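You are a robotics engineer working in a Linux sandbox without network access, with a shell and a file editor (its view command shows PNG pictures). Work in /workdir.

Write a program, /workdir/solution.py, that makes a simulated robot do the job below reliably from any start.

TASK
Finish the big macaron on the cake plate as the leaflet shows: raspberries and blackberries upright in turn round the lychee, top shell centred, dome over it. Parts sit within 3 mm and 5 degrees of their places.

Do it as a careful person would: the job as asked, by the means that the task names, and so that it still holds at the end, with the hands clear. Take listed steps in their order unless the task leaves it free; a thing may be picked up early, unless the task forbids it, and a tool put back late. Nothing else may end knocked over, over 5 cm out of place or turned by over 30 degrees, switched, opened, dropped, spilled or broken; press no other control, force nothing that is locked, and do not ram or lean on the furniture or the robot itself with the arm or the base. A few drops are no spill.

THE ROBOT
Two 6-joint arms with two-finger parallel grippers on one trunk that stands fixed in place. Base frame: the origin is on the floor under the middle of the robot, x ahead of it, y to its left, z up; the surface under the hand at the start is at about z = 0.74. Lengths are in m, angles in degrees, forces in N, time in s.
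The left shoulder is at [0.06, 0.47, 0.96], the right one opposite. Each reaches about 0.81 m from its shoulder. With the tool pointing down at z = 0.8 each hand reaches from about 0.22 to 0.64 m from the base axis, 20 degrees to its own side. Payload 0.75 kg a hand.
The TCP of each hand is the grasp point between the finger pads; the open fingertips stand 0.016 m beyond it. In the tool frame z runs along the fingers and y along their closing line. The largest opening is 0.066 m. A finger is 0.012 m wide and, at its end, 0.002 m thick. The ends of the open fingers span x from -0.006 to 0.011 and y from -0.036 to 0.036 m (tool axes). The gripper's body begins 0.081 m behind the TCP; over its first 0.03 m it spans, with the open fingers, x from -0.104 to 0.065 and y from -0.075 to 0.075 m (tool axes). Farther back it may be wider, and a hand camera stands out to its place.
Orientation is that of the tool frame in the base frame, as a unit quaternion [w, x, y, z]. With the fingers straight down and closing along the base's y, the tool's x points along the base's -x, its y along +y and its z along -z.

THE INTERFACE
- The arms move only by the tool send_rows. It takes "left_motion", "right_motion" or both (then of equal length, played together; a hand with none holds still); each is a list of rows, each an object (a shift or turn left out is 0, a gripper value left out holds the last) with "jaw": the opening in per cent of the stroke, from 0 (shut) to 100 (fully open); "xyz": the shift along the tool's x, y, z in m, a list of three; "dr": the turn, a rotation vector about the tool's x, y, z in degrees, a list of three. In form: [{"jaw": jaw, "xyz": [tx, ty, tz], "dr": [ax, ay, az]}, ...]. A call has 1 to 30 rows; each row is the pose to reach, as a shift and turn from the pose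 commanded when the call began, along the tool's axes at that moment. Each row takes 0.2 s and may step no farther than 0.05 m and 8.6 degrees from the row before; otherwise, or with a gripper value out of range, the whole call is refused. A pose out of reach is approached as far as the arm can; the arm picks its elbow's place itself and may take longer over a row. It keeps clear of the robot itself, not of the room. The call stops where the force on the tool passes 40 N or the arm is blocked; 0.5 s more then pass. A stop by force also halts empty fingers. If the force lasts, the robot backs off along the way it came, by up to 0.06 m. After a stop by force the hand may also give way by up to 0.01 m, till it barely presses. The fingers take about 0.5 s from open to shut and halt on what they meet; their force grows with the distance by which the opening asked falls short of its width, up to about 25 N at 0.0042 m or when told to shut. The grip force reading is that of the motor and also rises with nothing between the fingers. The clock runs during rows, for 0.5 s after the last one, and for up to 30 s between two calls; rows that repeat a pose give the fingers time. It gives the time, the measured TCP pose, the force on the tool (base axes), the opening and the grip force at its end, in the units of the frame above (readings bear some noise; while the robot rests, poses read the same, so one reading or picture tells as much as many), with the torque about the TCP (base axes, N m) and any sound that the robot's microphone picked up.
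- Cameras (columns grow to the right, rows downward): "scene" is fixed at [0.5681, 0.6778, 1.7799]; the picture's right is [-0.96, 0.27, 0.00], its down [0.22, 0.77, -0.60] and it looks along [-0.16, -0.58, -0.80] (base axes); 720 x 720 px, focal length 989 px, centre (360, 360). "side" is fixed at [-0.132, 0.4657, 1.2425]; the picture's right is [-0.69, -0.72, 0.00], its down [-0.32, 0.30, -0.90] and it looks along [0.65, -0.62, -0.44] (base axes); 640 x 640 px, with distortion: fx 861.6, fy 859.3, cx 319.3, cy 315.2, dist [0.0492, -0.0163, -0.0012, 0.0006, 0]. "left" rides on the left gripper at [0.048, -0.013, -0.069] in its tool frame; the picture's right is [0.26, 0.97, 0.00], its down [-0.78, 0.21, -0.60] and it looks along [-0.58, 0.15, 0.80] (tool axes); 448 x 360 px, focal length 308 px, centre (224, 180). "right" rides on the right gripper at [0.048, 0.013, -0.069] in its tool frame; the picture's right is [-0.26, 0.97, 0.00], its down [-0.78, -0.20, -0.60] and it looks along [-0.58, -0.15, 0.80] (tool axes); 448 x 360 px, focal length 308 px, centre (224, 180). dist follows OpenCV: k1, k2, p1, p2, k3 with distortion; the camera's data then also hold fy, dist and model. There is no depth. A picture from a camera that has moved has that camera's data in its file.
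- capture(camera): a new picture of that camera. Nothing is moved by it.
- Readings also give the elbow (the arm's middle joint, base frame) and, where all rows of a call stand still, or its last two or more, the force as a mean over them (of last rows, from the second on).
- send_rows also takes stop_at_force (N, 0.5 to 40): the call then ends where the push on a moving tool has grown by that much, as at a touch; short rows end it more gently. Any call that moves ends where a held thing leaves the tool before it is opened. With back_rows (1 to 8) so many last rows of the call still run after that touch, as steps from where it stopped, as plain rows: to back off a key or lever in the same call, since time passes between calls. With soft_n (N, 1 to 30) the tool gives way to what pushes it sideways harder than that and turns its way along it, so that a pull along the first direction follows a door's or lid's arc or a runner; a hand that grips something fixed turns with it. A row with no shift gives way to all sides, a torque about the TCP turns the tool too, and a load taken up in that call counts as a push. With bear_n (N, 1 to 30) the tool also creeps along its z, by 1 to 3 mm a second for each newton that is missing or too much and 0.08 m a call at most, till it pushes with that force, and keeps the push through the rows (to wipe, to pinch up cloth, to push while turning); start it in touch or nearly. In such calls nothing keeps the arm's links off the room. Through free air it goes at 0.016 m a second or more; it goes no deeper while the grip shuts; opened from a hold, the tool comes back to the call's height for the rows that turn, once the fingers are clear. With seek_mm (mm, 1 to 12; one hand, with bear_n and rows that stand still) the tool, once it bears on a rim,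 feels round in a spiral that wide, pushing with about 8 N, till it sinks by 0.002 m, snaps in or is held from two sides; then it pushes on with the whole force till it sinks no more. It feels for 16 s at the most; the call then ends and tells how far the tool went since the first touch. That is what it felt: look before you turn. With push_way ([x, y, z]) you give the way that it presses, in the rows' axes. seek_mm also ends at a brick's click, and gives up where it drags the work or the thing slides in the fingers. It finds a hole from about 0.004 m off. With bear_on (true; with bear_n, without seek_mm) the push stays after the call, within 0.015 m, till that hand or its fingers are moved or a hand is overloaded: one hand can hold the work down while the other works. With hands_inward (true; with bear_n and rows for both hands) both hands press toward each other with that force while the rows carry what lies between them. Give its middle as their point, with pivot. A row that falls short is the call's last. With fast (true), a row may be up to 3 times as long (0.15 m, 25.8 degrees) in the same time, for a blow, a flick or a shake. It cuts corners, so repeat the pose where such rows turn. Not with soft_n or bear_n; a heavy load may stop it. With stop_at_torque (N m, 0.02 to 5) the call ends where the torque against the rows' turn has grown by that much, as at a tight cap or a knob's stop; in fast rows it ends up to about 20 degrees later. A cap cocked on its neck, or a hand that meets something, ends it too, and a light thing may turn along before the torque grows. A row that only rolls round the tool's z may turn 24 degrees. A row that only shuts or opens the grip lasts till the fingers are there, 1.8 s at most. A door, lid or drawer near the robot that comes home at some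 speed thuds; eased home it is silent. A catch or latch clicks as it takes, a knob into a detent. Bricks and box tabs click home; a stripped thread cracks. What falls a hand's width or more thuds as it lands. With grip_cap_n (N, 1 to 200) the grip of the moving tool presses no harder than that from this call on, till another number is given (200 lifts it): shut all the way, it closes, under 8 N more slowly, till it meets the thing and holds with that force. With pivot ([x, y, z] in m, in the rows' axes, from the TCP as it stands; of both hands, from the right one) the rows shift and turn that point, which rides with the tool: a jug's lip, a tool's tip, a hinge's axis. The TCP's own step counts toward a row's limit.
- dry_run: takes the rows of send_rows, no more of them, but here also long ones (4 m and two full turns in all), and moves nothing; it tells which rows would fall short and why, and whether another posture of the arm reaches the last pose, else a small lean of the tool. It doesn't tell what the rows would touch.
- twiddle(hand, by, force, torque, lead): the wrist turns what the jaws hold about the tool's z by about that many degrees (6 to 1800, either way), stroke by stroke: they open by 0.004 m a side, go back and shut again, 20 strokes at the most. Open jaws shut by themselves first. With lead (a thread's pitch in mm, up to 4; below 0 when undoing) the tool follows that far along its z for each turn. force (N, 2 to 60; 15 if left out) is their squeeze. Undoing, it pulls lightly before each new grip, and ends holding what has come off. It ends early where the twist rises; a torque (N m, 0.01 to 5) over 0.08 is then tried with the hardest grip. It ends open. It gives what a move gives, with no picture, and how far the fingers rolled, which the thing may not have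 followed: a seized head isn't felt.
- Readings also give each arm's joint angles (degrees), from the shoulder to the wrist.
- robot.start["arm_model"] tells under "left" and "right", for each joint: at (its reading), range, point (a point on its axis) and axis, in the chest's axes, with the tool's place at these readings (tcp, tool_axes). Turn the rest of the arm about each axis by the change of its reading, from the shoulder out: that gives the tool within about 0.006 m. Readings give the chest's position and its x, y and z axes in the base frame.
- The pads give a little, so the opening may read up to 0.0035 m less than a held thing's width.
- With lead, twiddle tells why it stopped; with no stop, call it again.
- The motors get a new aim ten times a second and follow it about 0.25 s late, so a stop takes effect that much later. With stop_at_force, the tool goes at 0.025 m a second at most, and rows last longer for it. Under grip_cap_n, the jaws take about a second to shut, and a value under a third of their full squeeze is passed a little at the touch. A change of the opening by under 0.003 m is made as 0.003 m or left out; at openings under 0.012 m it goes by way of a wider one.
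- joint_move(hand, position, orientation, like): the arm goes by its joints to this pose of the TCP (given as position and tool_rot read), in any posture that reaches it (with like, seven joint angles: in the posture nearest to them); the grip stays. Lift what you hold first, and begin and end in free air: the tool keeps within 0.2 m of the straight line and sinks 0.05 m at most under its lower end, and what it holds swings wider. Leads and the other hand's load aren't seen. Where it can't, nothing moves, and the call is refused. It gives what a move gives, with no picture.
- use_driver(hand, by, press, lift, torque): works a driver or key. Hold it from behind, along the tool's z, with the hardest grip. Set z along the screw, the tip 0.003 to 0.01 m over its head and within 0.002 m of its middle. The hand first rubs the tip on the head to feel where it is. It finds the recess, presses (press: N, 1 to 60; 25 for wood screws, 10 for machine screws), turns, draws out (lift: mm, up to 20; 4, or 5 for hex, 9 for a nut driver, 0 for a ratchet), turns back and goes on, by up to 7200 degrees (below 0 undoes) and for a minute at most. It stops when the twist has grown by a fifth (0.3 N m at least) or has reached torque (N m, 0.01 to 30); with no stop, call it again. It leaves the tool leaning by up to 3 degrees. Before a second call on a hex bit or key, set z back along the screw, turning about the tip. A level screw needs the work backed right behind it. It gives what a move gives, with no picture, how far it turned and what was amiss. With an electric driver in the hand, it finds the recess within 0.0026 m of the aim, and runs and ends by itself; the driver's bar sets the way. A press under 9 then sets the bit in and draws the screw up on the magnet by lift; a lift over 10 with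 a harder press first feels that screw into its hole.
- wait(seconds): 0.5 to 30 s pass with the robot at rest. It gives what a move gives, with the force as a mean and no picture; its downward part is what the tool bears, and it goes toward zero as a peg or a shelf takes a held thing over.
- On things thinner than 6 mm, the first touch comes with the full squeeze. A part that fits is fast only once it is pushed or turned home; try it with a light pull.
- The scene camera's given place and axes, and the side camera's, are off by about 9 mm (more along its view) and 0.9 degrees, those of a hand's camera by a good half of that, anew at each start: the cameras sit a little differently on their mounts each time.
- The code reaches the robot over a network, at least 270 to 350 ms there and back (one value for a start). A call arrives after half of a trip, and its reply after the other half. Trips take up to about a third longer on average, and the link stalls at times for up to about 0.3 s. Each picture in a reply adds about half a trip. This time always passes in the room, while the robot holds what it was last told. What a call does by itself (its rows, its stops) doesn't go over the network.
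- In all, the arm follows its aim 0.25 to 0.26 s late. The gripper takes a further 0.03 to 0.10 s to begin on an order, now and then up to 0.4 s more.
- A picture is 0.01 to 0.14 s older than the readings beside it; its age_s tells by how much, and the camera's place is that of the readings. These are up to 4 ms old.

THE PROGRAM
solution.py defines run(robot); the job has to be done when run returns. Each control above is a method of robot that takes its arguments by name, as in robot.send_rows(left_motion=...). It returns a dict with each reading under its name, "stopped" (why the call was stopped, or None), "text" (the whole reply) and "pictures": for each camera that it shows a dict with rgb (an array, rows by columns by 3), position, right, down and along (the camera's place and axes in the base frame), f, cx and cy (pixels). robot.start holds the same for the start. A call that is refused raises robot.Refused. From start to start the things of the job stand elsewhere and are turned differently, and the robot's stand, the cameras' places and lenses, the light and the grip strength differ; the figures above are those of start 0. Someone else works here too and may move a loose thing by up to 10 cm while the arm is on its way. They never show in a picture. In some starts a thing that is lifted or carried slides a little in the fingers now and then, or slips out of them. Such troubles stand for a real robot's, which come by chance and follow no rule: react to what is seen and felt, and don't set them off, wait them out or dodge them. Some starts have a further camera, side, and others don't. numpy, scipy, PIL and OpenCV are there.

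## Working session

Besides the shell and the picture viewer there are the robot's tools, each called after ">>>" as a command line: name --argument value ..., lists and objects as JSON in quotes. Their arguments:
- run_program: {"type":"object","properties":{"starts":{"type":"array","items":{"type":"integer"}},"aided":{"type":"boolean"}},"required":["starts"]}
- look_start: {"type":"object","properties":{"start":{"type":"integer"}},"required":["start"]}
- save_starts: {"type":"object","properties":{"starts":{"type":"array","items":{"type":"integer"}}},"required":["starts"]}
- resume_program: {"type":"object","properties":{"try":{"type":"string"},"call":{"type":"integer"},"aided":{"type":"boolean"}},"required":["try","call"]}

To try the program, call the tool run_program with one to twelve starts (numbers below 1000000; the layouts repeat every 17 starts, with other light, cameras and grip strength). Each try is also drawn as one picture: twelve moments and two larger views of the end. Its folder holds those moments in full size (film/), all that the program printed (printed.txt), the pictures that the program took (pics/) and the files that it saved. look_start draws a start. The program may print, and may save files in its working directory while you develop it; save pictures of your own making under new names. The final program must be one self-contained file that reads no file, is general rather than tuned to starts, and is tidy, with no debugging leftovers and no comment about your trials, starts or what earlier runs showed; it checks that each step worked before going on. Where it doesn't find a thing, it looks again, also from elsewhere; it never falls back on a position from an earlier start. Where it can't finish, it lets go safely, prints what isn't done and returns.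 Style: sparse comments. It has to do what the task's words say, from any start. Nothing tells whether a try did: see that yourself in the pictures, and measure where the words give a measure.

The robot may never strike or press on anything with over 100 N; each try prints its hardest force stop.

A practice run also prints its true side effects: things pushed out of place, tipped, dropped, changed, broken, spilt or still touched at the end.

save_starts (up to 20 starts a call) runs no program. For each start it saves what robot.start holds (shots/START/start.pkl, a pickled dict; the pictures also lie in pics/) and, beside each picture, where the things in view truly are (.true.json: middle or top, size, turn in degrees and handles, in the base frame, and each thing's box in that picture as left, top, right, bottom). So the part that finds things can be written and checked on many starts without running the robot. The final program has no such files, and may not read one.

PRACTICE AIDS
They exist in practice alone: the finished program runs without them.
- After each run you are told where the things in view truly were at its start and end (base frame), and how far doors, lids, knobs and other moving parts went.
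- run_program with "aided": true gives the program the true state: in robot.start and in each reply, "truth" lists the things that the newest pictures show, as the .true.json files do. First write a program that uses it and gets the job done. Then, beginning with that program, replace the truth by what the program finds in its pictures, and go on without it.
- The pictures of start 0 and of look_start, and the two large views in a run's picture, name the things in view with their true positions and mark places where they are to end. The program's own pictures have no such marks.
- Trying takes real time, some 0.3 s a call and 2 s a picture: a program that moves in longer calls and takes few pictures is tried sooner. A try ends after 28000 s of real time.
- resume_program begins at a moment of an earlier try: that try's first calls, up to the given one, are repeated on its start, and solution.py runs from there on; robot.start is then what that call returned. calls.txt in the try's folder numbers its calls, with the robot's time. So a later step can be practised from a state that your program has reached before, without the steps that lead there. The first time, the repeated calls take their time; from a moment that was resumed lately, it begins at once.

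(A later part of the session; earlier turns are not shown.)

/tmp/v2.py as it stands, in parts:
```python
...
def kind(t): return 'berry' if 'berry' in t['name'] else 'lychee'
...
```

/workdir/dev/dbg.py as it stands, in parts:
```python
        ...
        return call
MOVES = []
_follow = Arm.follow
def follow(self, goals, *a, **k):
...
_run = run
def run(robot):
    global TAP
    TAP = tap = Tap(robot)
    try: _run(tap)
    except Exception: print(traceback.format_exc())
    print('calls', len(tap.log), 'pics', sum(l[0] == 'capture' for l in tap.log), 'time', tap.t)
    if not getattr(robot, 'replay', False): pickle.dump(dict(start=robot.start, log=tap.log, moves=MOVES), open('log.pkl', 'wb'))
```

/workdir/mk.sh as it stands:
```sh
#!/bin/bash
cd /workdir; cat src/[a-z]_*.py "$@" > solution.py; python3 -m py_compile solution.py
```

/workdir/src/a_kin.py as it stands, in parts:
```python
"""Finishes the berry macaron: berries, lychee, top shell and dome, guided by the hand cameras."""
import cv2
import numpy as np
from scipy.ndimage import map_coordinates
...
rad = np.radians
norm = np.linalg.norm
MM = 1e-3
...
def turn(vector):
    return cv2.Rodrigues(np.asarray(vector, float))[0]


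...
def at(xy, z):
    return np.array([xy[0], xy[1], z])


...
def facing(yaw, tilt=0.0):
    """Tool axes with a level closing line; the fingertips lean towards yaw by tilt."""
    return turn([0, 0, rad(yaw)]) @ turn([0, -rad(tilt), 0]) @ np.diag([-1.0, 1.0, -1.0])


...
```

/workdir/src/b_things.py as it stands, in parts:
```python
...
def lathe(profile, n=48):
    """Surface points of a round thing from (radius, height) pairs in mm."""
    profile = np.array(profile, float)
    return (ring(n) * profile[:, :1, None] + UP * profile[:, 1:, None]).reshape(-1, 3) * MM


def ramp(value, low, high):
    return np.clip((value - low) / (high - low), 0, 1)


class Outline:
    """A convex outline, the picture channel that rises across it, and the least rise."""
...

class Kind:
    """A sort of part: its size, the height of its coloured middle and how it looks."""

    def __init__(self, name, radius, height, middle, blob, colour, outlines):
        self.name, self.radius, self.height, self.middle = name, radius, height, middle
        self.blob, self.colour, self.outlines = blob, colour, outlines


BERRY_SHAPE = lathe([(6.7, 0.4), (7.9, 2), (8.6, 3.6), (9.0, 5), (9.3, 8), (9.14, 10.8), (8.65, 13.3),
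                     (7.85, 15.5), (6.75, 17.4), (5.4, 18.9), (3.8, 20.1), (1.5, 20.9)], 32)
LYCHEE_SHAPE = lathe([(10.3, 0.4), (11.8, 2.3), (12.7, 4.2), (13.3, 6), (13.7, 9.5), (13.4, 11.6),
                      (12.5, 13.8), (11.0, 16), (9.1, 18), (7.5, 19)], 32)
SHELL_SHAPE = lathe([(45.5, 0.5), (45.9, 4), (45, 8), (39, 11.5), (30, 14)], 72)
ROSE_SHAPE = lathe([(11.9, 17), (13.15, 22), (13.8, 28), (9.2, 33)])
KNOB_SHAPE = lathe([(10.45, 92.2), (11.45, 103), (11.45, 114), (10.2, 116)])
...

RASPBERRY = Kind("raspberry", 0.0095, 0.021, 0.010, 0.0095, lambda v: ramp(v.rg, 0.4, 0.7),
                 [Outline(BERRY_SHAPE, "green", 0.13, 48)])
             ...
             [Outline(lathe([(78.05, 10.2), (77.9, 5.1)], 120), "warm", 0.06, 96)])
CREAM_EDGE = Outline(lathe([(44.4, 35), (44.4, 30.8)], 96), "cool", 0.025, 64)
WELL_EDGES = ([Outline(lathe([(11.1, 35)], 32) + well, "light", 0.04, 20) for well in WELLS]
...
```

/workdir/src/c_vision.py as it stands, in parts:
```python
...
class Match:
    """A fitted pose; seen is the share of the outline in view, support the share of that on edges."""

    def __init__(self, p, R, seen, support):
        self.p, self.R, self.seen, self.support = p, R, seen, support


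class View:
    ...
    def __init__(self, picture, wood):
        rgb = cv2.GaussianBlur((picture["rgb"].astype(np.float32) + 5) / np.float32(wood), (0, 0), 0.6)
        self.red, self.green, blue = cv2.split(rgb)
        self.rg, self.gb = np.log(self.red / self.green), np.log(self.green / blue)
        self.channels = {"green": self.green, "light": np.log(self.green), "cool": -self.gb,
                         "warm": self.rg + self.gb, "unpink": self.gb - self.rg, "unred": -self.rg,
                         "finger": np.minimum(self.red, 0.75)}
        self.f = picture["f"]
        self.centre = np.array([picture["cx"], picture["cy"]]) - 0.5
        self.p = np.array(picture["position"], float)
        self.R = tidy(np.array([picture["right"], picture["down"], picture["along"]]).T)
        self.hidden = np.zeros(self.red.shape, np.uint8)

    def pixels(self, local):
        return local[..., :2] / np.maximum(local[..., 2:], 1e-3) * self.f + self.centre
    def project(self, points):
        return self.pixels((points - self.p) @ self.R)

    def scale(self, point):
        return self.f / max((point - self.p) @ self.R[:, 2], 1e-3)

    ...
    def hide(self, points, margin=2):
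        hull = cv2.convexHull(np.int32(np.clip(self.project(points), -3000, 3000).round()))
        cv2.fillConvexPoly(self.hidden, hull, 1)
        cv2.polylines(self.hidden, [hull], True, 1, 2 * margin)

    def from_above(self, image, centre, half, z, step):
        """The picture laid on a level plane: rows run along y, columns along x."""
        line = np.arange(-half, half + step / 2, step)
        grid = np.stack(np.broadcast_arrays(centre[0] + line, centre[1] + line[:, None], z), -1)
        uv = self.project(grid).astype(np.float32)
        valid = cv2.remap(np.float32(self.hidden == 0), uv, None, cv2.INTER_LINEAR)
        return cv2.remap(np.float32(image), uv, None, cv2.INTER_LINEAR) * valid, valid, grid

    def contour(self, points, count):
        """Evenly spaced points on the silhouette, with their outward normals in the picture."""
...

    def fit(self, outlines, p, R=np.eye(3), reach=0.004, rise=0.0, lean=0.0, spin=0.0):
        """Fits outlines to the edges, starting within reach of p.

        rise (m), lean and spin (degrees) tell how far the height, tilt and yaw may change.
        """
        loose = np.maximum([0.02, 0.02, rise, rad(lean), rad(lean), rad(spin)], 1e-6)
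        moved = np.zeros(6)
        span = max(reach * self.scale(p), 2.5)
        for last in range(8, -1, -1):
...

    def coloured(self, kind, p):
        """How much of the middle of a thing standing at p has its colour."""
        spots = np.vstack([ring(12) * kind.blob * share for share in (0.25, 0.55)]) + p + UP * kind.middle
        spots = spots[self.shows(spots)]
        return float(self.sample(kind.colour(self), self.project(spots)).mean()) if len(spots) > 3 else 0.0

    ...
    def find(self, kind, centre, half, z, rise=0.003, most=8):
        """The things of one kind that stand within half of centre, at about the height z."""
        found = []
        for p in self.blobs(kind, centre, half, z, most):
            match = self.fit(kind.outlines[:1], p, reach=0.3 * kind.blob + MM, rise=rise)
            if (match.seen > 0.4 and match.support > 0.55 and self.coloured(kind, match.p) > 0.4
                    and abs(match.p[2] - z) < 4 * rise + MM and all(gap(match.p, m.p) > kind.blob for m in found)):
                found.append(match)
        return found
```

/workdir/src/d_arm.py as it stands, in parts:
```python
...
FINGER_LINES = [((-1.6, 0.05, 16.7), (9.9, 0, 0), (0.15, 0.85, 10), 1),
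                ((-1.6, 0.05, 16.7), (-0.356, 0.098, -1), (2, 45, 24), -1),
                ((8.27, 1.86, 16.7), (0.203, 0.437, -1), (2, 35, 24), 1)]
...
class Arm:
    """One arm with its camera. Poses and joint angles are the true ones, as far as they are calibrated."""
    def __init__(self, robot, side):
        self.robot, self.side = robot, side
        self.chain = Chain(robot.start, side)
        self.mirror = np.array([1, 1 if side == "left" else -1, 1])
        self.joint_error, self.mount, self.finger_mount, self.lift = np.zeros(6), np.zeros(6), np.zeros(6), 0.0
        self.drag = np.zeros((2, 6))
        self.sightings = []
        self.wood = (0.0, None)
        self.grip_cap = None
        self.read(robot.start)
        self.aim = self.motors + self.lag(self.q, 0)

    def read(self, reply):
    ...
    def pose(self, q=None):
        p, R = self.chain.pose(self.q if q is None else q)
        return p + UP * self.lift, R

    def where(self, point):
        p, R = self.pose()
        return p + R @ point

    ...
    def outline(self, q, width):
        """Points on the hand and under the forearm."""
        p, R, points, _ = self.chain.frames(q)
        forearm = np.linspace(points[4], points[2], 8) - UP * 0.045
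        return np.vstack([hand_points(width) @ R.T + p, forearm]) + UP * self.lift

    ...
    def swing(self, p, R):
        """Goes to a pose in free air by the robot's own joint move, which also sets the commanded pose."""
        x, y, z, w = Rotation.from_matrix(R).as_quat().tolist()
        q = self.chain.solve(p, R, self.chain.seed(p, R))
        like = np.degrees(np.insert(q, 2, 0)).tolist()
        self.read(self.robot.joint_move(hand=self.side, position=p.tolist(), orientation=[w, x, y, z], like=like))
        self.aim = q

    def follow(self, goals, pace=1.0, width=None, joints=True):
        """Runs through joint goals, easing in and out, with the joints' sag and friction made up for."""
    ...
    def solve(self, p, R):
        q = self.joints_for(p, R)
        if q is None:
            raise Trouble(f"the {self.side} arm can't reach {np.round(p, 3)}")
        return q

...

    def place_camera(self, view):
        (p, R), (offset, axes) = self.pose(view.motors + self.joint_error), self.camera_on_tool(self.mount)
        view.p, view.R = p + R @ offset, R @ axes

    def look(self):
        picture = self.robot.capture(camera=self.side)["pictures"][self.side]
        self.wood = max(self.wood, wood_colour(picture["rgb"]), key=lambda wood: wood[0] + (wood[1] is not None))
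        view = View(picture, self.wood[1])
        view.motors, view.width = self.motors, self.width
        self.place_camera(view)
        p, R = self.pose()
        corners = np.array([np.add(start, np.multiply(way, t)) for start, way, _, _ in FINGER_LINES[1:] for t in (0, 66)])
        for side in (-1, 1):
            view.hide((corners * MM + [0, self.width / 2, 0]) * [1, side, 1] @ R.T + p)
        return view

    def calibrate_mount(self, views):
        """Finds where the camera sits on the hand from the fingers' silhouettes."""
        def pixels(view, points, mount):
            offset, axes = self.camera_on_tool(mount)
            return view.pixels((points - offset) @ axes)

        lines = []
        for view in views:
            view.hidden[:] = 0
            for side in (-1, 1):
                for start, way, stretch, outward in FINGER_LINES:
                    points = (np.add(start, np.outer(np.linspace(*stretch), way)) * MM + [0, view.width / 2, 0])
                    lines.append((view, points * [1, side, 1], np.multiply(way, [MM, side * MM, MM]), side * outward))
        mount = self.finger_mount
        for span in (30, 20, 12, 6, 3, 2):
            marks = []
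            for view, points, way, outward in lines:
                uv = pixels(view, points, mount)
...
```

```bash
cd /workdir; python3 - <<'E'
s=open('src/b_things.py').read()
a=s.index('class Kind:'); b=s.index('BERRY_SHAPE =')
s=s[:a]+'''class Grip:
    """How a part is held: its width, the fingertips' height on it, how deep it sits, and the force."""

    def __init__(self, width, low, depth, force):
        self.width, self.low, self.depth, self.force = width * MM, low * MM, depth * MM, force


class Kind:
    """A sort of part. solids are (radius, top, rounding) in mm, the gripped one first;
    blob and middle are the radius and height of the patch that has its colour."""

    def __init__(self, name, solids, blob, middle, colour, outlines, grip=None):
        self.name, self.colour, self.outlines, self.grip = name, colour, outlines, grip
        self.solids, self.blob, self.middle = np.array(solids) * MM, blob * MM, middle * MM
        self.radius, self.height = self.solids[:, :2].max(0)


class Thing:
    """A part on the map: p is the middle of its base."""

    def __init__(self, kind, p):
        self.kind, self.p, self.R = kind, p, np.eye(3)
        self.well = None
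        self.settled = True

    def points(self):
        return self.kind.outlines[0].points @ self.R.T + self.p

    def centre(self):
        return self.p + self.R[:, 2] * self.kind.middle


'''+s[b:]
a=s.index('RASPBERRY = Kind'); b=s.index('CREAM_EDGE =')
s=s[:a]+'''RASPBERRY = Kind("raspberry", [(9.4, 21, 9)], 9.5, 10, lambda v: ramp(v.rg, 0.4, 0.7),
                 [Outline(BERRY_SHAPE, "green", 0.13, 48)], Grip(18.2, 7, 3, 4))
BLACKBERRY = Kind("blackberry", [(9.4, 21, 9)], 9.5, 10,
                  lambda v: ramp(v.green, 0.75, 0.5) * ramp(v.rg, 0.3, 0.12) * ramp(v.gb, -0.08, -0.2),
                  [Outline(BERRY_SHAPE, "green", 0.13, 48)], Grip(18.2, 7, 3, 4))
LYCHEE = Kind("lychee", [(13.7, 19, 8)], 13.7, 10,
              lambda v: ramp(v.gb, -0.31, -0.22) * ramp(v.rg, -0.05, -0.11) * ramp(v.green, 0.6, 0.9),
              [Outline(LYCHEE_SHAPE, "cool", 0.022, 48)], Grip(26.5, 7, 3, 4))
SHELL = Kind("top shell", [(14, 33, 4), (46, 16, 8)], 46, 8, lambda v: ramp(v.rg - v.gb, 0.33, 0.5),
             [Outline(SHELL_SHAPE, "unpink", 0.06, 72), Outline(ROSE_SHAPE, "unred", 0.1, 40)], Grip(26, 19, 6, 5))
DOME = Kind("dome", [(12, 116, 2), (66, 93, 40)], 12, 107, lambda v: ramp(v.gb, 0.12, 0.35),
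            [Outline(KNOB_SHAPE, "cool", 0.08, 48)], Grip(22.5, 100, 7, 22))
PLATE = Kind("cake plate", [(45.5, 35, 0), (60, 17, 0), (78, 10, 0)], 78, 12,
             lambda v: ramp(v.gb, -0.07, -0.16) * ramp(v.green, 0.4, 0.6),
             [Outline(lathe([(78.05, 10.2), (77.9, 5.1)], 120), "warm", 0.06, 96)])
'''+s[b:]
open('src/b_things.py','w').write(s)

s=open('src/c_vision.py').read()
a=s.index('    def fit(self, outlines'); b=s.index('    def coloured(')
s=s[:a]+'''    def pulls(self, outline, p, R, span):
        """Per outline point: the pixels to its edge, how a shift and turn change that, found, in view."""
        points, normals = self.contour(outline.points @ R.T + p, outline.count)
        uv, local = self.project(points), (points - self.p) @ self.R
        edges, found, visible = self.edges(outline.channel, uv, normals, np.ceil(span), outline.rise)
        pull = np.c_[normals, -(normals * local[:, :2]).sum(1) / local[:, 2]] * self.f / local[:, 2:] @ self.R.T
        return ((edges - uv) * normals).sum(1), np.c_[pull, np.cross(points - p, pull)], found, visible

'''+s[b:]
s=s.replace("match = self.fit(kind.outlines[:1], p, reach","match = fit([self], kind.outlines[:1], p, reach")
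s=s.replace('''    def __init__(self, p, R, seen, support):
        self.p, self.R, self.seen, self.support = p, R, seen, support
''','''    def __init__(self, p, R, seen=0.0, support=0.0, misfit=np.inf):
        self.p, self.R, self.seen, self.support, self.misfit = p, R, seen, support, misfit
''')
s=s.replace('''        self.hidden = np.zeros(self.red.shape, np.uint8)
''','''        self.hidden = np.zeros(self.red.shape, np.uint8)
        self.arm = None
''')
s=s.replace('''    def from_above(''','''    def without(self, things):
        """A copy in which these things are hidden too."""
        view = copy.copy(self)
        view.hidden = self.hidden.copy()
        for thing in things:
            if self.scale(thing.p) < self.f / 0.03:
                view.hide(thing.points())
        return view

    def from_above(''')
s+='''def fit(views, outlines, p, R=np.eye(3), reach=0.004, rise=0.0, lean=0.0, spin=0.0):
    """Fits outlines to the edges in the views, starting within reach of p.

    rise (m), lean and spin (degrees) tell how far the height, tilt and yaw may be off.
    """
    loose = np.maximum([0.02, 0.02, rise, rad(lean), rad(lean), rad(spin)], 1e-6)
    moved = np.zeros(6)
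    span = max(reach * views[0].scale(p), 2.5)
    for left in range(9, -1, -1):
        if any(view.scale(p) > view.f / 0.03 for view in views):
            return Match(p, R)
        parts = [view.pulls(outline, p, R, span) for view in views for outline in outlines]
        miss, J, found, visible = (np.concatenate(column) for column in zip(*parts))
        if left == 0 or found.sum() < 6:
            break
        step, width = np.zeros(6), max(0.7, span / 4)
        for soft in (3, 1.5, 1, 1):
            weighted = J.T * (found / (1 + ((miss - J @ step) / (soft * width)) ** 2) / width ** 2)
            step = np.linalg.solve(weighted @ J + np.diag(loose ** -2), weighted @ miss - moved / loose ** 2)
        p, R, moved = p + step[:3], turn(step[3:]) @ R, moved + step
        if span <= 2.5 and norm(step[:3]) < 0.1 * MM and norm(step[3:]) < rad(0.2):
            break
        span = max(2.5, span * 0.55)
    off = np.where(found, np.abs(miss), np.inf)[visible] / max(1.0, 0.7 * MM * views[0].scale(p))
    if not len(off):
        return Match(p, R)
    return Match(p, R, visible.mean(), np.mean(off < 1), np.mean(np.minimum(off, 1.3) ** 2))


'''
open('src/c_vision.py','w').write(s)
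s=open('src/a_kin.py').read()
s=s.replace('import cv2\n','import copy\nimport itertools\n\nimport cv2\n')
open('src/a_kin.py','w').write(s)
s=open('src/d_arm.py').read()
s=s.replace("view.motors, view.width = self.motors, self.width","view.arm, view.motors, view.width = self, self.motors, self.width")
s=s.replace("""        for view in views:
            view.hidden[:] = 0
""","""        for view in map(copy.copy, views):
            view.hidden = np.zeros_like(view.hidden)
""")
s=s.replace("""        self.place_camera(view)
        p, R = self.pose()
        corners = np.array([np.add(start, np.multiply(way, t)) for start, way, _, _ in FINGER_LINES[1:] for t in (0, 66)])
        for side in (-1, 1):
            view.hide((corners * MM + [0, self.width / 2, 0]) * [1, side, 1] @ R.T + p)
        return view
""","""        return self.place_camera(view)
""")
s=s.replace("""        view.p, view.R = p + R @ offset, R @ axes
""","""        view.p, view.R = p + R @ offset, R @ axes
        view.hidden[:] = 0
        corners = np.array([np.add(start, np.multiply(way, t)) for start, way, _, _ in FINGER_LINES[1:] for t in (0, 66)])
        for side in (-1, 1):
            view.hide((corners * MM + [0, view.width / 2, 0]) * [1, side, 1] @ R.T + p)
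        return view
""")
s=s.replace("    def place_camera(self, view):\n",'    def place_camera(self, view):\n        """Gives a view of this arm its camera pose as now calibrated, and hides the fingers in it."""\n')
s=s.replace("        self.grip_cap = None\n","")
open('src/d_arm.py','w').write(s)
E
cat > dev/x2.py <<'E'
def run(robot):
    A={s:Arm(robot,s) for s in('left','right')}
    def station(arm,az,r=.33,z=1.0,tilt=-12):
        az=-az*arm.mirror[1]
        return at(arm.chain.shoulder+turn([0,0,rad(az)])[:,0]*r,z),facing(az,tilt)
    for s in('right','left'): A[s].swing(*station(A[s],5,.27,1.0,0))
    robot.capture(camera='scene')
    for s,azs in(('left',(15,40,62)),('right',(-3,20,42,62))):
        arm=A[s]
        for az in azs:
            arm.follow([arm.solve(*station(arm,az))]); arm.look()
        arm.follow([arm.solve(*station(arm,5,.27,1.0,0))],width=.036); arm.look()
E
cat > /tmp/dbgfix.py <<'E'
s=open('/workdir/dev/dbg.py').read()
s=s.replace("    try: _run(tap)\n    except Exception: print(traceback.format_exc())\n","""    try: _run(tap)
    except Exception: print(traceback.format_exc()[-900:])
    if not getattr(robot, 'replay', False): open('dbg.txt', 'w').write('\\n'.join(DBG))
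""")
s=s.replace("MOVES = []\n","""MOVES = []; DBG = []
def dbg(*a):
    line = f'[{len(TAP.log)} {TAP.t:.0f}s] ' + ' '.join(f'{x:.4g}' if isinstance(x, float) else str(x) for x in a); DBG.append(line)
    if getattr(TAP.r, 'replay', False): print(line)
""")
open('/workdir/dev/dbg.py','w').write(s)
E
python3 /tmp/dbgfix.py; ./mk.sh dev/x2.py dev/dbg.py
```

```text
(no output)
```

>>> run_program --starts '[1,3,6,8,12,16]' --aided true

```text
start 1: the program ran to its end; ended at 38 s after 21 calls; force stops 0; side effects: none; picture: runs/007_start1/film.png
truly, at the start (base frame, m): cake plate middle [0.452, -0.041, 0.757], turned -90.0 degrees; raspberry middle [0.401, 0.208, 0.754], turned -89.0 degrees; blackberry middle [0.453, 0.106, 0.754], turned -39.0 degrees; raspberry middle [0.402, 0.157, 0.754], turned 11.0 degrees; blackberry middle [0.503, 0.209, 0.754], turned 61.0 degrees; raspberry middle [0.402, 0.106, 0.754], turned 111.0 degrees; blackberry middle [0.504, 0.158, 0.754], turned 161.0 degrees; raspberry middle [0.452, 0.208, 0.754], turned -149.0 degrees; blackberry middle [0.504, 0.107, 0.754], turned -99.0 degrees; peeled lychee middle [0.453, 0.157, 0.753], turned -89.0 degrees; rose topped shell middle [0.287, -0.062, 0.757], turned -119.0 degrees; cake dome middle [0.534, -0.301, 0.798], turned 50.0 degrees; shell saucer middle [0.32, -0.245, 0.742], turned -90.0 degrees; fruit dish middle [0.453, 0.157, 0.745], turned -89.0 degrees
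truly, at the end (base frame, m): cake plate middle [0.452, -0.041, 0.757], turned -90.0 degrees; raspberry middle [0.401, 0.208, 0.754], turned -89.0 degrees; blackberry middle [0.453, 0.106, 0.754], turned -39.0 degrees; raspberry middle [0.402, 0.157, 0.754], turned 11.0 degrees; blackberry middle [0.503, 0.209, 0.754], turned 61.0 degrees; raspberry middle [0.402, 0.106, 0.754], turned 111.0 degrees; blackberry middle [0.504, 0.158, 0.754], turned 161.0 degrees; raspberry middle [0.452, 0.208, 0.754], turned -149.0 degrees; blackberry middle [0.504, 0.107, 0.754], turned -99.0 degrees; peeled lychee middle [0.453, 0.157, 0.753], turned -89.0 degrees; rose topped shell middle [0.287, -0.062, 0.757], turned -119.0 degrees; cake dome middle [0.534, -0.301, 0.798], turned 50.0 degrees; green macaron box middle [0.325, -0.605, 0.762], turned -2.0 degrees; shell saucer middle [0.32, -0.245, 0.742], turned -90.0 degrees; address label middle [0.505, -0.65, 0.815], turned -90.0 degrees; pink macaron box middle [0.325, -0.688, 0.762], turned 1.0 degrees
calls 21 pics 10 time 37.7

start 3: the program ran to its end; ended at 38 s after 21 calls; force stops 0; side effects: none; picture: runs/007_start3/film.png
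truly, at the start (base frame, m): cake plate middle [0.246, -0.101, 0.757], turned 180.0 degrees; raspberry middle [0.385, 0.117, 0.754], turned -91.0 degrees; blackberry middle [0.434, 0.014, 0.754], turned -41.0 degrees; raspberry middle [0.384, 0.066, 0.754], turned 9.0 degrees; blackberry middle [0.486, 0.115, 0.754], turned 59.0 degrees; raspberry middle [0.383, 0.015, 0.754], turned 109.0 degrees; blackberry middle [0.486, 0.064, 0.754], turned 159.0 degrees; raspberry middle [0.436, 0.116, 0.754], turned -151.0 degrees; blackberry middle [0.485, 0.013, 0.754], turned -101.0 degrees; peeled lychee middle [0.435, 0.065, 0.753], turned -91.0 degrees; rose topped shell middle [0.436, -0.195, 0.757], turned 150.0 degrees; cake dome middle [0.404, -0.417, 0.798], turned -118.0 degrees; fruit dish middle [0.435, 0.065, 0.745], turned -91.0 degrees; shell saucer middle [0.27, -0.295, 0.742], turned -90.0 degrees; leaflet middle [0.647, -0.176, 0.873], turned -89.0 degrees
truly, at the end (base frame, m): cake plate middle [0.246, -0.101, 0.757], turned 180.0 degrees; raspberry middle [0.385, 0.117, 0.754], turned -91.0 degrees; blackberry middle [0.434, 0.014, 0.754], turned -41.0 degrees; raspberry middle [0.384, 0.066, 0.754], turned 9.0 degrees; blackberry middle [0.486, 0.115, 0.754], turned 59.0 degrees; raspberry middle [0.383, 0.015, 0.754], turned 109.0 degrees; blackberry middle [0.486, 0.064, 0.754], turned 159.0 degrees; raspberry middle [0.436, 0.116, 0.754], turned -151.0 degrees; blackberry middle [0.485, 0.013, 0.754], turned -101.0 degrees; peeled lychee middle [0.435, 0.065, 0.753], turned -91.0 degrees; rose topped shell middle [0.436, -0.195, 0.757], turned 150.0 degrees; cake dome middle [0.404, -0.417, 0.798], turned -118.0 degrees; shell saucer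 middle [0.27, -0.295, 0.742], turned -90.0 degrees; green macaron box middle [0.275, -0.655, 0.762], turned -2.0 degrees; address label middle [0.455, -0.7, 0.815], turned -90.0 degrees; label feeder middle [0.481, -0.7, 0.777], turned -90.0 degrees
calls 21 pics 10 time 37.2

start 6: the program ran to its end; ended at 38 s after 21 calls; force stops 0; side effects: none; picture: runs/007_start6/film.png
truly, at the start (base frame, m): cake plate middle [0.554, -0.093, 0.757], turned 128.0 degrees; raspberry middle [0.468, 0.219, 0.754], turned -94.0 degrees; blackberry middle [0.512, 0.114, 0.754], turned -44.0 degrees; raspberry middle [0.464, 0.168, 0.754], turned 6.0 degrees; blackberry middle [0.57, 0.212, 0.754], turned 56.0 degrees; raspberry middle [0.461, 0.117, 0.754], turned 106.0 degrees; blackberry middle [0.566, 0.161, 0.754], turned 156.0 degrees; raspberry middle [0.519, 0.215, 0.754], turned -154.0 degrees; blackberry middle [0.563, 0.11, 0.754], turned -104.0 degrees; peeled lychee middle [0.515, 0.165, 0.753], turned -94.0 degrees; rose topped shell middle [0.332, -0.272, 0.76], turned 152.0 degrees; cake dome middle [0.587, -0.368, 0.798], turned 69.0 degrees; shell saucer middle [0.339, -0.204, 0.742], turned -86.0 degrees; fruit dish middle [0.515, 0.165, 0.745], turned -94.0 degrees
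truly, at the end (base frame, m): cake plate middle [0.554, -0.093, 0.757], turned 128.0 degrees; raspberry middle [0.468, 0.219, 0.754], turned -94.0 degrees; blackberry middle [0.512, 0.114, 0.754], turned -44.0 degrees; raspberry middle [0.464, 0.168, 0.754], turned 6.0 degrees; blackberry middle [0.57, 0.212, 0.754], turned 56.0 degrees; raspberry middle [0.461, 0.117, 0.754], turned 106.0 degrees; blackberry middle [0.566, 0.161, 0.754], turned 156.0 degrees; raspberry middle [0.519, 0.215, 0.754], turned -154.0 degrees; blackberry middle [0.563, 0.11, 0.754], turned -104.0 degrees; peeled lychee middle [0.515, 0.165, 0.753], turned -94.0 degrees; rose topped shell middle [0.332, -0.272, 0.76], turned 152.0 degrees; cake dome middle [0.587, -0.368, 0.798], turned 69.0 degrees; green macaron box middle [0.375, -0.605, 0.762], turned -2.0 degrees; pink macaron box middle [0.375, -0.688, 0.762], turned 1.0 degrees; shell saucer middle [0.339, -0.204, 0.742], turned -86.0 degrees; address label middle [0.555, -0.65, 0.815], turned -90.0 degrees
calls 21 pics 10 time 37.6

start 8: the program ran to its end; ended at 38 s after 21 calls; force stops 0; side effects: none; picture: runs/007_start8/film.png
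truly, at the start (base frame, m): cake plate middle [0.469, -0.158, 0.757], turned 90.0 degrees; raspberry middle [0.431, 0.098, 0.754], turned -99.0 degrees; blackberry middle [0.466, -0.011, 0.754], turned -49.0 degrees; raspberry middle [0.423, 0.047, 0.754], turned 1.0 degrees; blackberry middle [0.532, 0.083, 0.754], turned 51.0 degrees; raspberry middle [0.416, -0.003, 0.754], turned 101.0 degrees; blackberry middle [0.524, 0.032, 0.754], turned 151.0 degrees; raspberry middle [0.481, 0.09, 0.754], turned -159.0 degrees; blackberry middle [0.517, -0.018, 0.754], turned -109.0 degrees; peeled lychee middle [0.474, 0.04, 0.753], turned -99.0 degrees; rose topped shell middle [0.286, -0.337, 0.76], turned -114.0 degrees; cake dome middle [0.5, -0.355, 0.798], turned -102.0 degrees; fruit dish middle [0.474, 0.04, 0.745], turned -99.0 degrees; shell saucer middle [0.308, -0.346, 0.742], turned -87.0 degrees
truly, at the end (base frame, m): cake plate middle [0.469, -0.158, 0.757], turned 90.0 degrees; raspberry middle [0.431, 0.098, 0.754], turned -99.0 degrees; blackberry middle [0.466, -0.011, 0.754], turned -49.0 degrees; raspberry middle [0.423, 0.047, 0.754], turned 1.0 degrees; blackberry middle [0.532, 0.083, 0.754], turned 51.0 degrees; raspberry middle [0.416, -0.003, 0.754], turned 101.0 degrees; blackberry middle [0.524, 0.032, 0.754], turned 151.0 degrees; raspberry middle [0.481, 0.09, 0.754], turned -159.0 degrees; blackberry middle [0.517, -0.018, 0.754], turned -109.0 degrees; peeled lychee middle [0.474, 0.04, 0.753], turned -99.0 degrees; rose topped shell middle [0.286, -0.337, 0.76], turned -114.0 degrees; cake dome middle [0.5, -0.355, 0.798], turned -102.0 degrees; shell saucer middle [0.308, -0.346, 0.742], turned -87.0 degrees; green macaron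 box middle [0.325, -0.705, 0.762], turned -2.0 degrees; address label middle [0.505, -0.75, 0.815], turned -90.0 degrees; pink macaron box middle [0.325, -0.788, 0.762], turned 1.0 degrees
calls 21 pics 10 time 37.1

start 12: the program ran to its end; ended at 38 s after 21 calls; force stops 0; side effects: none; picture: runs/007_start12/film.png
truly, at the start (base frame, m): cake plate middle [0.49, -0.023, 0.757], turned 89.0 degrees; raspberry middle [0.474, 0.262, 0.754], turned -85.0 degrees; blackberry middle [0.535, 0.165, 0.754], turned -35.0 degrees; raspberry middle [0.479, 0.211, 0.754], turned 15.0 degrees; blackberry middle [0.576, 0.271, 0.754], turned 65.0 degrees; raspberry middle [0.484, 0.16, 0.754], turned 115.0 degrees; blackberry middle [0.581, 0.22, 0.754], turned 165.0 degrees; raspberry middle [0.525, 0.266, 0.754], turned -145.0 degrees; blackberry middle [0.585, 0.169, 0.754], turned -95.0 degrees; peeled lychee middle [0.53, 0.216, 0.753], turned -85.0 degrees; rose topped shell middle [0.653, -0.058, 0.757], turned -178.0 degrees; cake dome middle [0.574, -0.253, 0.798], turned -7.0 degrees; shell saucer middle [0.42, -0.195, 0.742], turned -90.0 degrees; fruit dish middle [0.53, 0.216, 0.745], turned -85.0 degrees
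truly, at the end (base frame, m): cake plate middle [0.49, -0.023, 0.757], turned 89.0 degrees; raspberry middle [0.474, 0.262, 0.754], turned -85.0 degrees; blackberry middle [0.535, 0.165, 0.754], turned -35.0 degrees; raspberry middle [0.479, 0.211, 0.754], turned 15.0 degrees; blackberry middle [0.576, 0.271, 0.754], turned 65.0 degrees; raspberry middle [0.484, 0.16, 0.754], turned 115.0 degrees; blackberry middle [0.581, 0.22, 0.754], turned 165.0 degrees; raspberry middle [0.525, 0.266, 0.754], turned -145.0 degrees; blackberry middle [0.585, 0.169, 0.754], turned -95.0 degrees; peeled lychee middle [0.53, 0.216, 0.753], turned -85.0 degrees; rose topped shell middle [0.653, -0.058, 0.757], turned -178.0 degrees; cake dome middle [0.574, -0.253, 0.798], turned -7.0 degrees; green macaron box middle [0.425, -0.555, 0.762], turned -2.0 degrees; pink macaron box middle [0.425, -0.638, 0.762], turned 1.0 degrees; address label middle [0.605, -0.6, 0.815], turned -90.0 degrees; shell saucer middle [0.42, -0.195, 0.742], turned -90.0 degrees
calls 21 pics 10 time 37.1

start 16: the program ran to its end; ended at 37 s after 21 calls; force stops 0; side effects: none; picture: runs/007_start16/film.png
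truly, at the start (base frame, m): cake plate middle [0.496, -0.071, 0.757], turned 105.0 degrees; raspberry middle [0.347, 0.189, 0.754], turned -78.0 degrees; blackberry middle [0.417, 0.1, 0.754], turned -28.0 degrees; raspberry middle [0.357, 0.14, 0.754], turned 22.0 degrees; blackberry middle [0.447, 0.21, 0.754], turned 72.0 degrees; raspberry middle [0.367, 0.09, 0.754], turned 122.0 degrees; blackberry middle [0.457, 0.16, 0.754], turned 172.0 degrees; raspberry middle [0.397, 0.2, 0.754], turned -138.0 degrees; blackberry middle [0.467, 0.11, 0.754], turned -88.0 degrees; peeled lychee middle [0.407, 0.15, 0.753], turned -78.0 degrees; rose topped shell middle [0.278, -0.093, 0.76], turned -2.0 degrees; cake dome middle [0.409, -0.331, 0.798], turned -175.0 degrees; shell saucer middle [0.319, -0.152, 0.742], turned -93.0 degrees; fruit dish middle [0.407, 0.15, 0.745], turned -78.0 degrees; leaflet middle [0.752, -0.049, 0.873], turned -82.0 degrees
truly, at the end (base frame, m): cake plate middle [0.496, -0.071, 0.757], turned 105.0 degrees; raspberry middle [0.347, 0.189, 0.754], turned -78.0 degrees; blackberry middle [0.417, 0.1, 0.754], turned -28.0 degrees; raspberry middle [0.357, 0.14, 0.754], turned 22.0 degrees; blackberry middle [0.447, 0.21, 0.754], turned 72.0 degrees; raspberry middle [0.367, 0.09, 0.754], turned 122.0 degrees; blackberry middle [0.457, 0.16, 0.754], turned 172.0 degrees; raspberry middle [0.397, 0.2, 0.754], turned -138.0 degrees; blackberry middle [0.467, 0.11, 0.754], turned -88.0 degrees; peeled lychee middle [0.407, 0.15, 0.753], turned -78.0 degrees; rose topped shell middle [0.278, -0.093, 0.76], turned -2.0 degrees; cake dome middle [0.409, -0.331, 0.798], turned -175.0 degrees; green macaron box middle [0.325, -0.555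, 0.762], turned -2.0 degrees; address label middle [0.505, -0.6, 0.815], turned -90.0 degrees; pink macaron box middle [0.325, -0.638, 0.762], turned 1.0 degrees; label feeder middle [0.531, -0.6, 0.777], turned -90.0 degrees
truly, parts that move: white carton left top flap turns from 90 (shut) to 0 (open) degrees: 0 at the start, 0 to 0 on the way, 0 at the end
calls 21 pics 10 time 36.1
```

```bash
cd /workdir; ls; cat mk.sh; wc -l src/* dev/*; cat src/a_kin.py src/b_things.py
```

```text
__pycache__
dev
mk.sh
pics
runs
shots
solution.py
src
start0
#!/bin/bash
cd /workdir; cat src/[a-z]_*.py "$@" > solution.py; python3 -m py_compile solution.py
  124 src/a_kin.py
   85 src/b_things.py
  165 src/c_vision.py
  267 src/d_arm.py
   59 dev/ctl0.py
   39 dev/dbg.py
   34 dev/e1.py
   34 dev/e2.py
   40 dev/explib.py
   28 dev/kin.py
   25 dev/vis0.py
   45 dev/x1.py
   12 dev/x2.py
  957 total
"""Finishes the berry macaron: berries, lychee, top shell and dome, guided by the hand cameras."""
import copy
import itertools

import cv2
import numpy as np
from scipy.ndimage import map_coordinates
from scipy.optimize import least_squares
from scipy.spatial.transform import Rotation

rad = np.radians
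norm = np.linalg.norm
MM = 1e-3
UP = np.array([0.0, 0.0, 1.0])
JOINTS = [0, 1, 3, 4, 5, 6]


def turn(vector):
    return cv2.Rodrigues(np.asarray(vector, float))[0]


def turn_of(matrix):
    return cv2.Rodrigues(np.asarray(matrix, float))[0].ravel()


def tidy(matrix):
    u, _, v = np.linalg.svd(np.asarray(matrix, float))
    return u @ v


def wrap(angle, period=360.0):
    return (angle + period / 2) % period - period / 2


def ring(n, phase=0.0):
    a = phase + np.arange(n) * 2 * np.pi / n
    return np.stack([np.cos(a), np.sin(a), 0 * a], 1)


def at(xy, z):
    return np.array([xy[0], xy[1], z])


def gap(a, b):
    return float(np.hypot(a[0] - b[0], a[1] - b[1]))


def bearing(vector):
    return float(np.degrees(np.arctan2(vector[1], vector[0])))


def facing(yaw, tilt=0.0):
    """Tool axes with a level closing line; the fingertips lean towards yaw by tilt."""
    return turn([0, 0, rad(yaw)]) @ turn([0, -rad(tilt), 0]) @ np.diag([-1.0, 1.0, -1.0])


class Chain:
    """Kinematics of one arm."""

    def __init__(self, start, side):
        model = start["arm_model"][side]
        origin, axes = np.array(start["chest position"]), np.array(start["chest axes"]).T
        self.home = rad(model["at"])[JOINTS]
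        self.limits = rad(model["range"])[JOINTS]
        self.points = np.array(model["point"])[JOINTS] @ axes.T + origin
        self.axes = np.array(model["axis"])[JOINTS] @ axes.T
        self.axes /= norm(self.axes, axis=1)[:, None]
        self.p = axes @ np.array(model["tcp"]) + origin
        self.R = tidy(axes @ np.array(model["tool_axes"]).T)
        self.shoulder = self.points[1]

    def frames(self, q):
        R, t, points, axes = np.eye(3), np.zeros(3), [], []
        for point, axis, angle in zip(self.points, self.axes, q - self.home):
            points.append(R @ point + t)
            axes.append(R @ axis)
            R = R @ turn(axis * angle)
            t = points[-1] - R @ point
        return R @ self.p + t, R @ self.R, np.array(points), np.array(axes)

    def pose(self, q):
        return self.frames(q)[:2]

    def jacobian(self, q):
        p, R, points, axes = self.frames(q)
        return p, R, np.vstack([np.cross(axes, p - points).T, axes.T])

    def seed(self, p, R):
        """Closed-form joint angles with the elbow up, or None out of reach."""
        elbow, wrist = self.points[2], self.points[4]
        was, now = wrist - self.shoulder, p + R @ self.R.T @ (wrist - self.p) - self.shoulder
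        a, b = norm(elbow - self.shoulder), norm(wrist - elbow)
        if not abs(a - b) + 0.02 < norm(now) < a + b - 0.002:
            return None

        def angles(w):
            d = norm(w)
            return np.array([rad(bearing(w)) * np.sign(self.axes[0, 2]),
                             -np.arcsin(w[2] / d) - np.arccos((a * a + d * d - b * b) / (2 * a * d)),
                             -np.arccos((a * a + b * b - d * d) / (2 * a * b))])

        q = self.home.copy()
        q[:3] += wrap(angles(now) - angles(was), 2 * np.pi)
        axes = self.frames(q)[3]
        along, across = axes[3] * np.sign(self.axes[3] @ (wrist - elbow)), axes[4]
        below = np.cross(across, along)
        q[3] -= np.arctan2(R[:, 2] @ across, R[:, 2] @ below) * np.sign(np.cross(across, below) @ axes[3])
        q[4] = np.arccos(np.clip(R[:, 2] @ along, -1, 1))
        _, reached, _, axes = self.frames(q)
        q[5] = wrap(q[5] + turn_of(R @ reached.T) @ axes[5], 2 * np.pi)
        return q

    def solve(self, p, R, q):
        q = q.copy()
        for _ in range(30):
            pp, RR, J = self.jacobian(q)
            error = np.r_[p - pp, turn_of(R @ RR.T)]
            if np.abs(error).max() < 2e-5:
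                return q
            step = np.linalg.solve(J.T @ J + 1e-7 * np.eye(6), J.T @ error)
            q += step / max(1.0, np.abs(step).max() / 0.3)
        return None


TABLE = 0.740
DISH_FLOOR = TABLE + 0.004
CREAM_TOP = TABLE + 0.035
WELL_FLOOR = TABLE + 0.030
WELL_RING = 0.03205


def lathe(profile, n=48):
    """Surface points of a round thing from (radius, height) pairs in mm."""
    profile = np.array(profile, float)
    return (ring(n) * profile[:, :1, None] + UP * profile[:, 1:, None]).reshape(-1, 3) * MM


def ramp(value, low, high):
    return np.clip((value - low) / (high - low), 0, 1)


class Outline:
    """A convex outline, the picture channel that rises across it, and the least rise."""

    def __init__(self, points, channel, rise, count):
        self.points, self.channel, self.rise, self.count = points, channel, rise, count


class Grip:
    """How a part is held: its width, the fingertips' height on it, how deep it sits, and the force."""

    def __init__(self, width, low, depth, force):
        self.width, self.low, self.depth, self.force = width * MM, low * MM, depth * MM, force


class Kind:
    """A sort of part. solids are (radius, top, rounding) in mm, the gripped one first;
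    blob and middle are the radius and height of the patch that has its colour."""

    def __init__(self, name, solids, blob, middle, colour, outlines, grip=None):
        self.name, self.colour, self.outlines, self.grip = name, colour, outlines, grip
        self.solids, self.blob, self.middle = np.array(solids) * MM, blob * MM, middle * MM
        self.radius, self.height = self.solids[:, :2].max(0)


class Thing:
    """A part on the map: p is the middle of its base."""

    def __init__(self, kind, p):
        self.kind, self.p, self.R = kind, p, np.eye(3)
        self.well = None
        self.settled = True

    def points(self):
        return self.kind.outlines[0].points @ self.R.T + self.p

    def centre(self):
        return self.p + self.R[:, 2] * self.kind.middle


BERRY_SHAPE = lathe([(6.7, 0.4), (7.9, 2), (8.6, 3.6), (9.0, 5), (9.3, 8), (9.14, 10.8), (8.65, 13.3),
                     (7.85, 15.5), (6.75, 17.4), (5.4, 18.9), (3.8, 20.1), (1.5, 20.9)], 32)
LYCHEE_SHAPE = lathe([(10.3, 0.4), (11.8, 2.3), (12.7, 4.2), (13.3, 6), (13.7, 9.5), (13.4, 11.6),
                      (12.5, 13.8), (11.0, 16), (9.1, 18), (7.5, 19)], 32)
SHELL_SHAPE = lathe([(45.5, 0.5), (45.9, 4), (45, 8), (39, 11.5), (30, 14)], 72)
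ROSE_SHAPE = lathe([(11.9, 17), (13.15, 22), (13.8, 28), (9.2, 33)])
KNOB_SHAPE = lathe([(10.45, 92.2), (11.45, 103), (11.45, 114), (10.2, 116)])
WELLS = ring(8) * WELL_RING

RASPBERRY = Kind("raspberry", [(9.4, 21, 9)], 9.5, 10, lambda v: ramp(v.rg, 0.4, 0.7),
                 [Outline(BERRY_SHAPE, "green", 0.13, 48)], Grip(18.2, 7, 3, 4))
BLACKBERRY = Kind("blackberry", [(9.4, 21, 9)], 9.5, 10,
                  lambda v: ramp(v.green, 0.75, 0.5) * ramp(v.rg, 0.3, 0.12) * ramp(v.gb, -0.08, -0.2),
                  [Outline(BERRY_SHAPE, "green", 0.13, 48)], Grip(18.2, 7, 3, 4))
LYCHEE = Kind("lychee", [(13.7, 19, 8)], 13.7, 10,
              lambda v: ramp(v.gb, -0.31, -0.22) * ramp(v.rg, -0.05, -0.11) * ramp(v.green, 0.6, 0.9),
              [Outline(LYCHEE_SHAPE, "cool", 0.022, 48)], Grip(26.5, 7, 3, 4))
SHELL = Kind("top shell", [(14, 33, 4), (46, 16, 8)], 46, 8, lambda v: ramp(v.rg - v.gb, 0.33, 0.5),
             [Outline(SHELL_SHAPE, "unpink", 0.06, 72), Outline(ROSE_SHAPE, "unred", 0.1, 40)], Grip(26, 19, 6, 5))
DOME = Kind("dome", [(12, 116, 2), (66, 93, 40)], 12, 107, lambda v: ramp(v.gb, 0.12, 0.35),
            [Outline(KNOB_SHAPE, "cool", 0.08, 48)], Grip(22.5, 100, 7, 22))
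PLATE = Kind("cake plate", [(45.5, 35, 0), (60, 17, 0), (78, 10, 0)], 78, 12,
             lambda v: ramp(v.gb, -0.07, -0.16) * ramp(v.green, 0.4, 0.6),
             [Outline(lathe([(78.05, 10.2), (77.9, 5.1)], 120), "warm", 0.06, 96)])
CREAM_EDGE = Outline(lathe([(44.4, 35), (44.4, 30.8)], 96), "cool", 0.025, 64)
WELL_EDGES = ([Outline(lathe([(11.1, 35)], 32) + well, "light", 0.04, 20) for well in WELLS]
              + [Outline(lathe([(15.7, 35)], 32), "light", 0.04, 28)])
```

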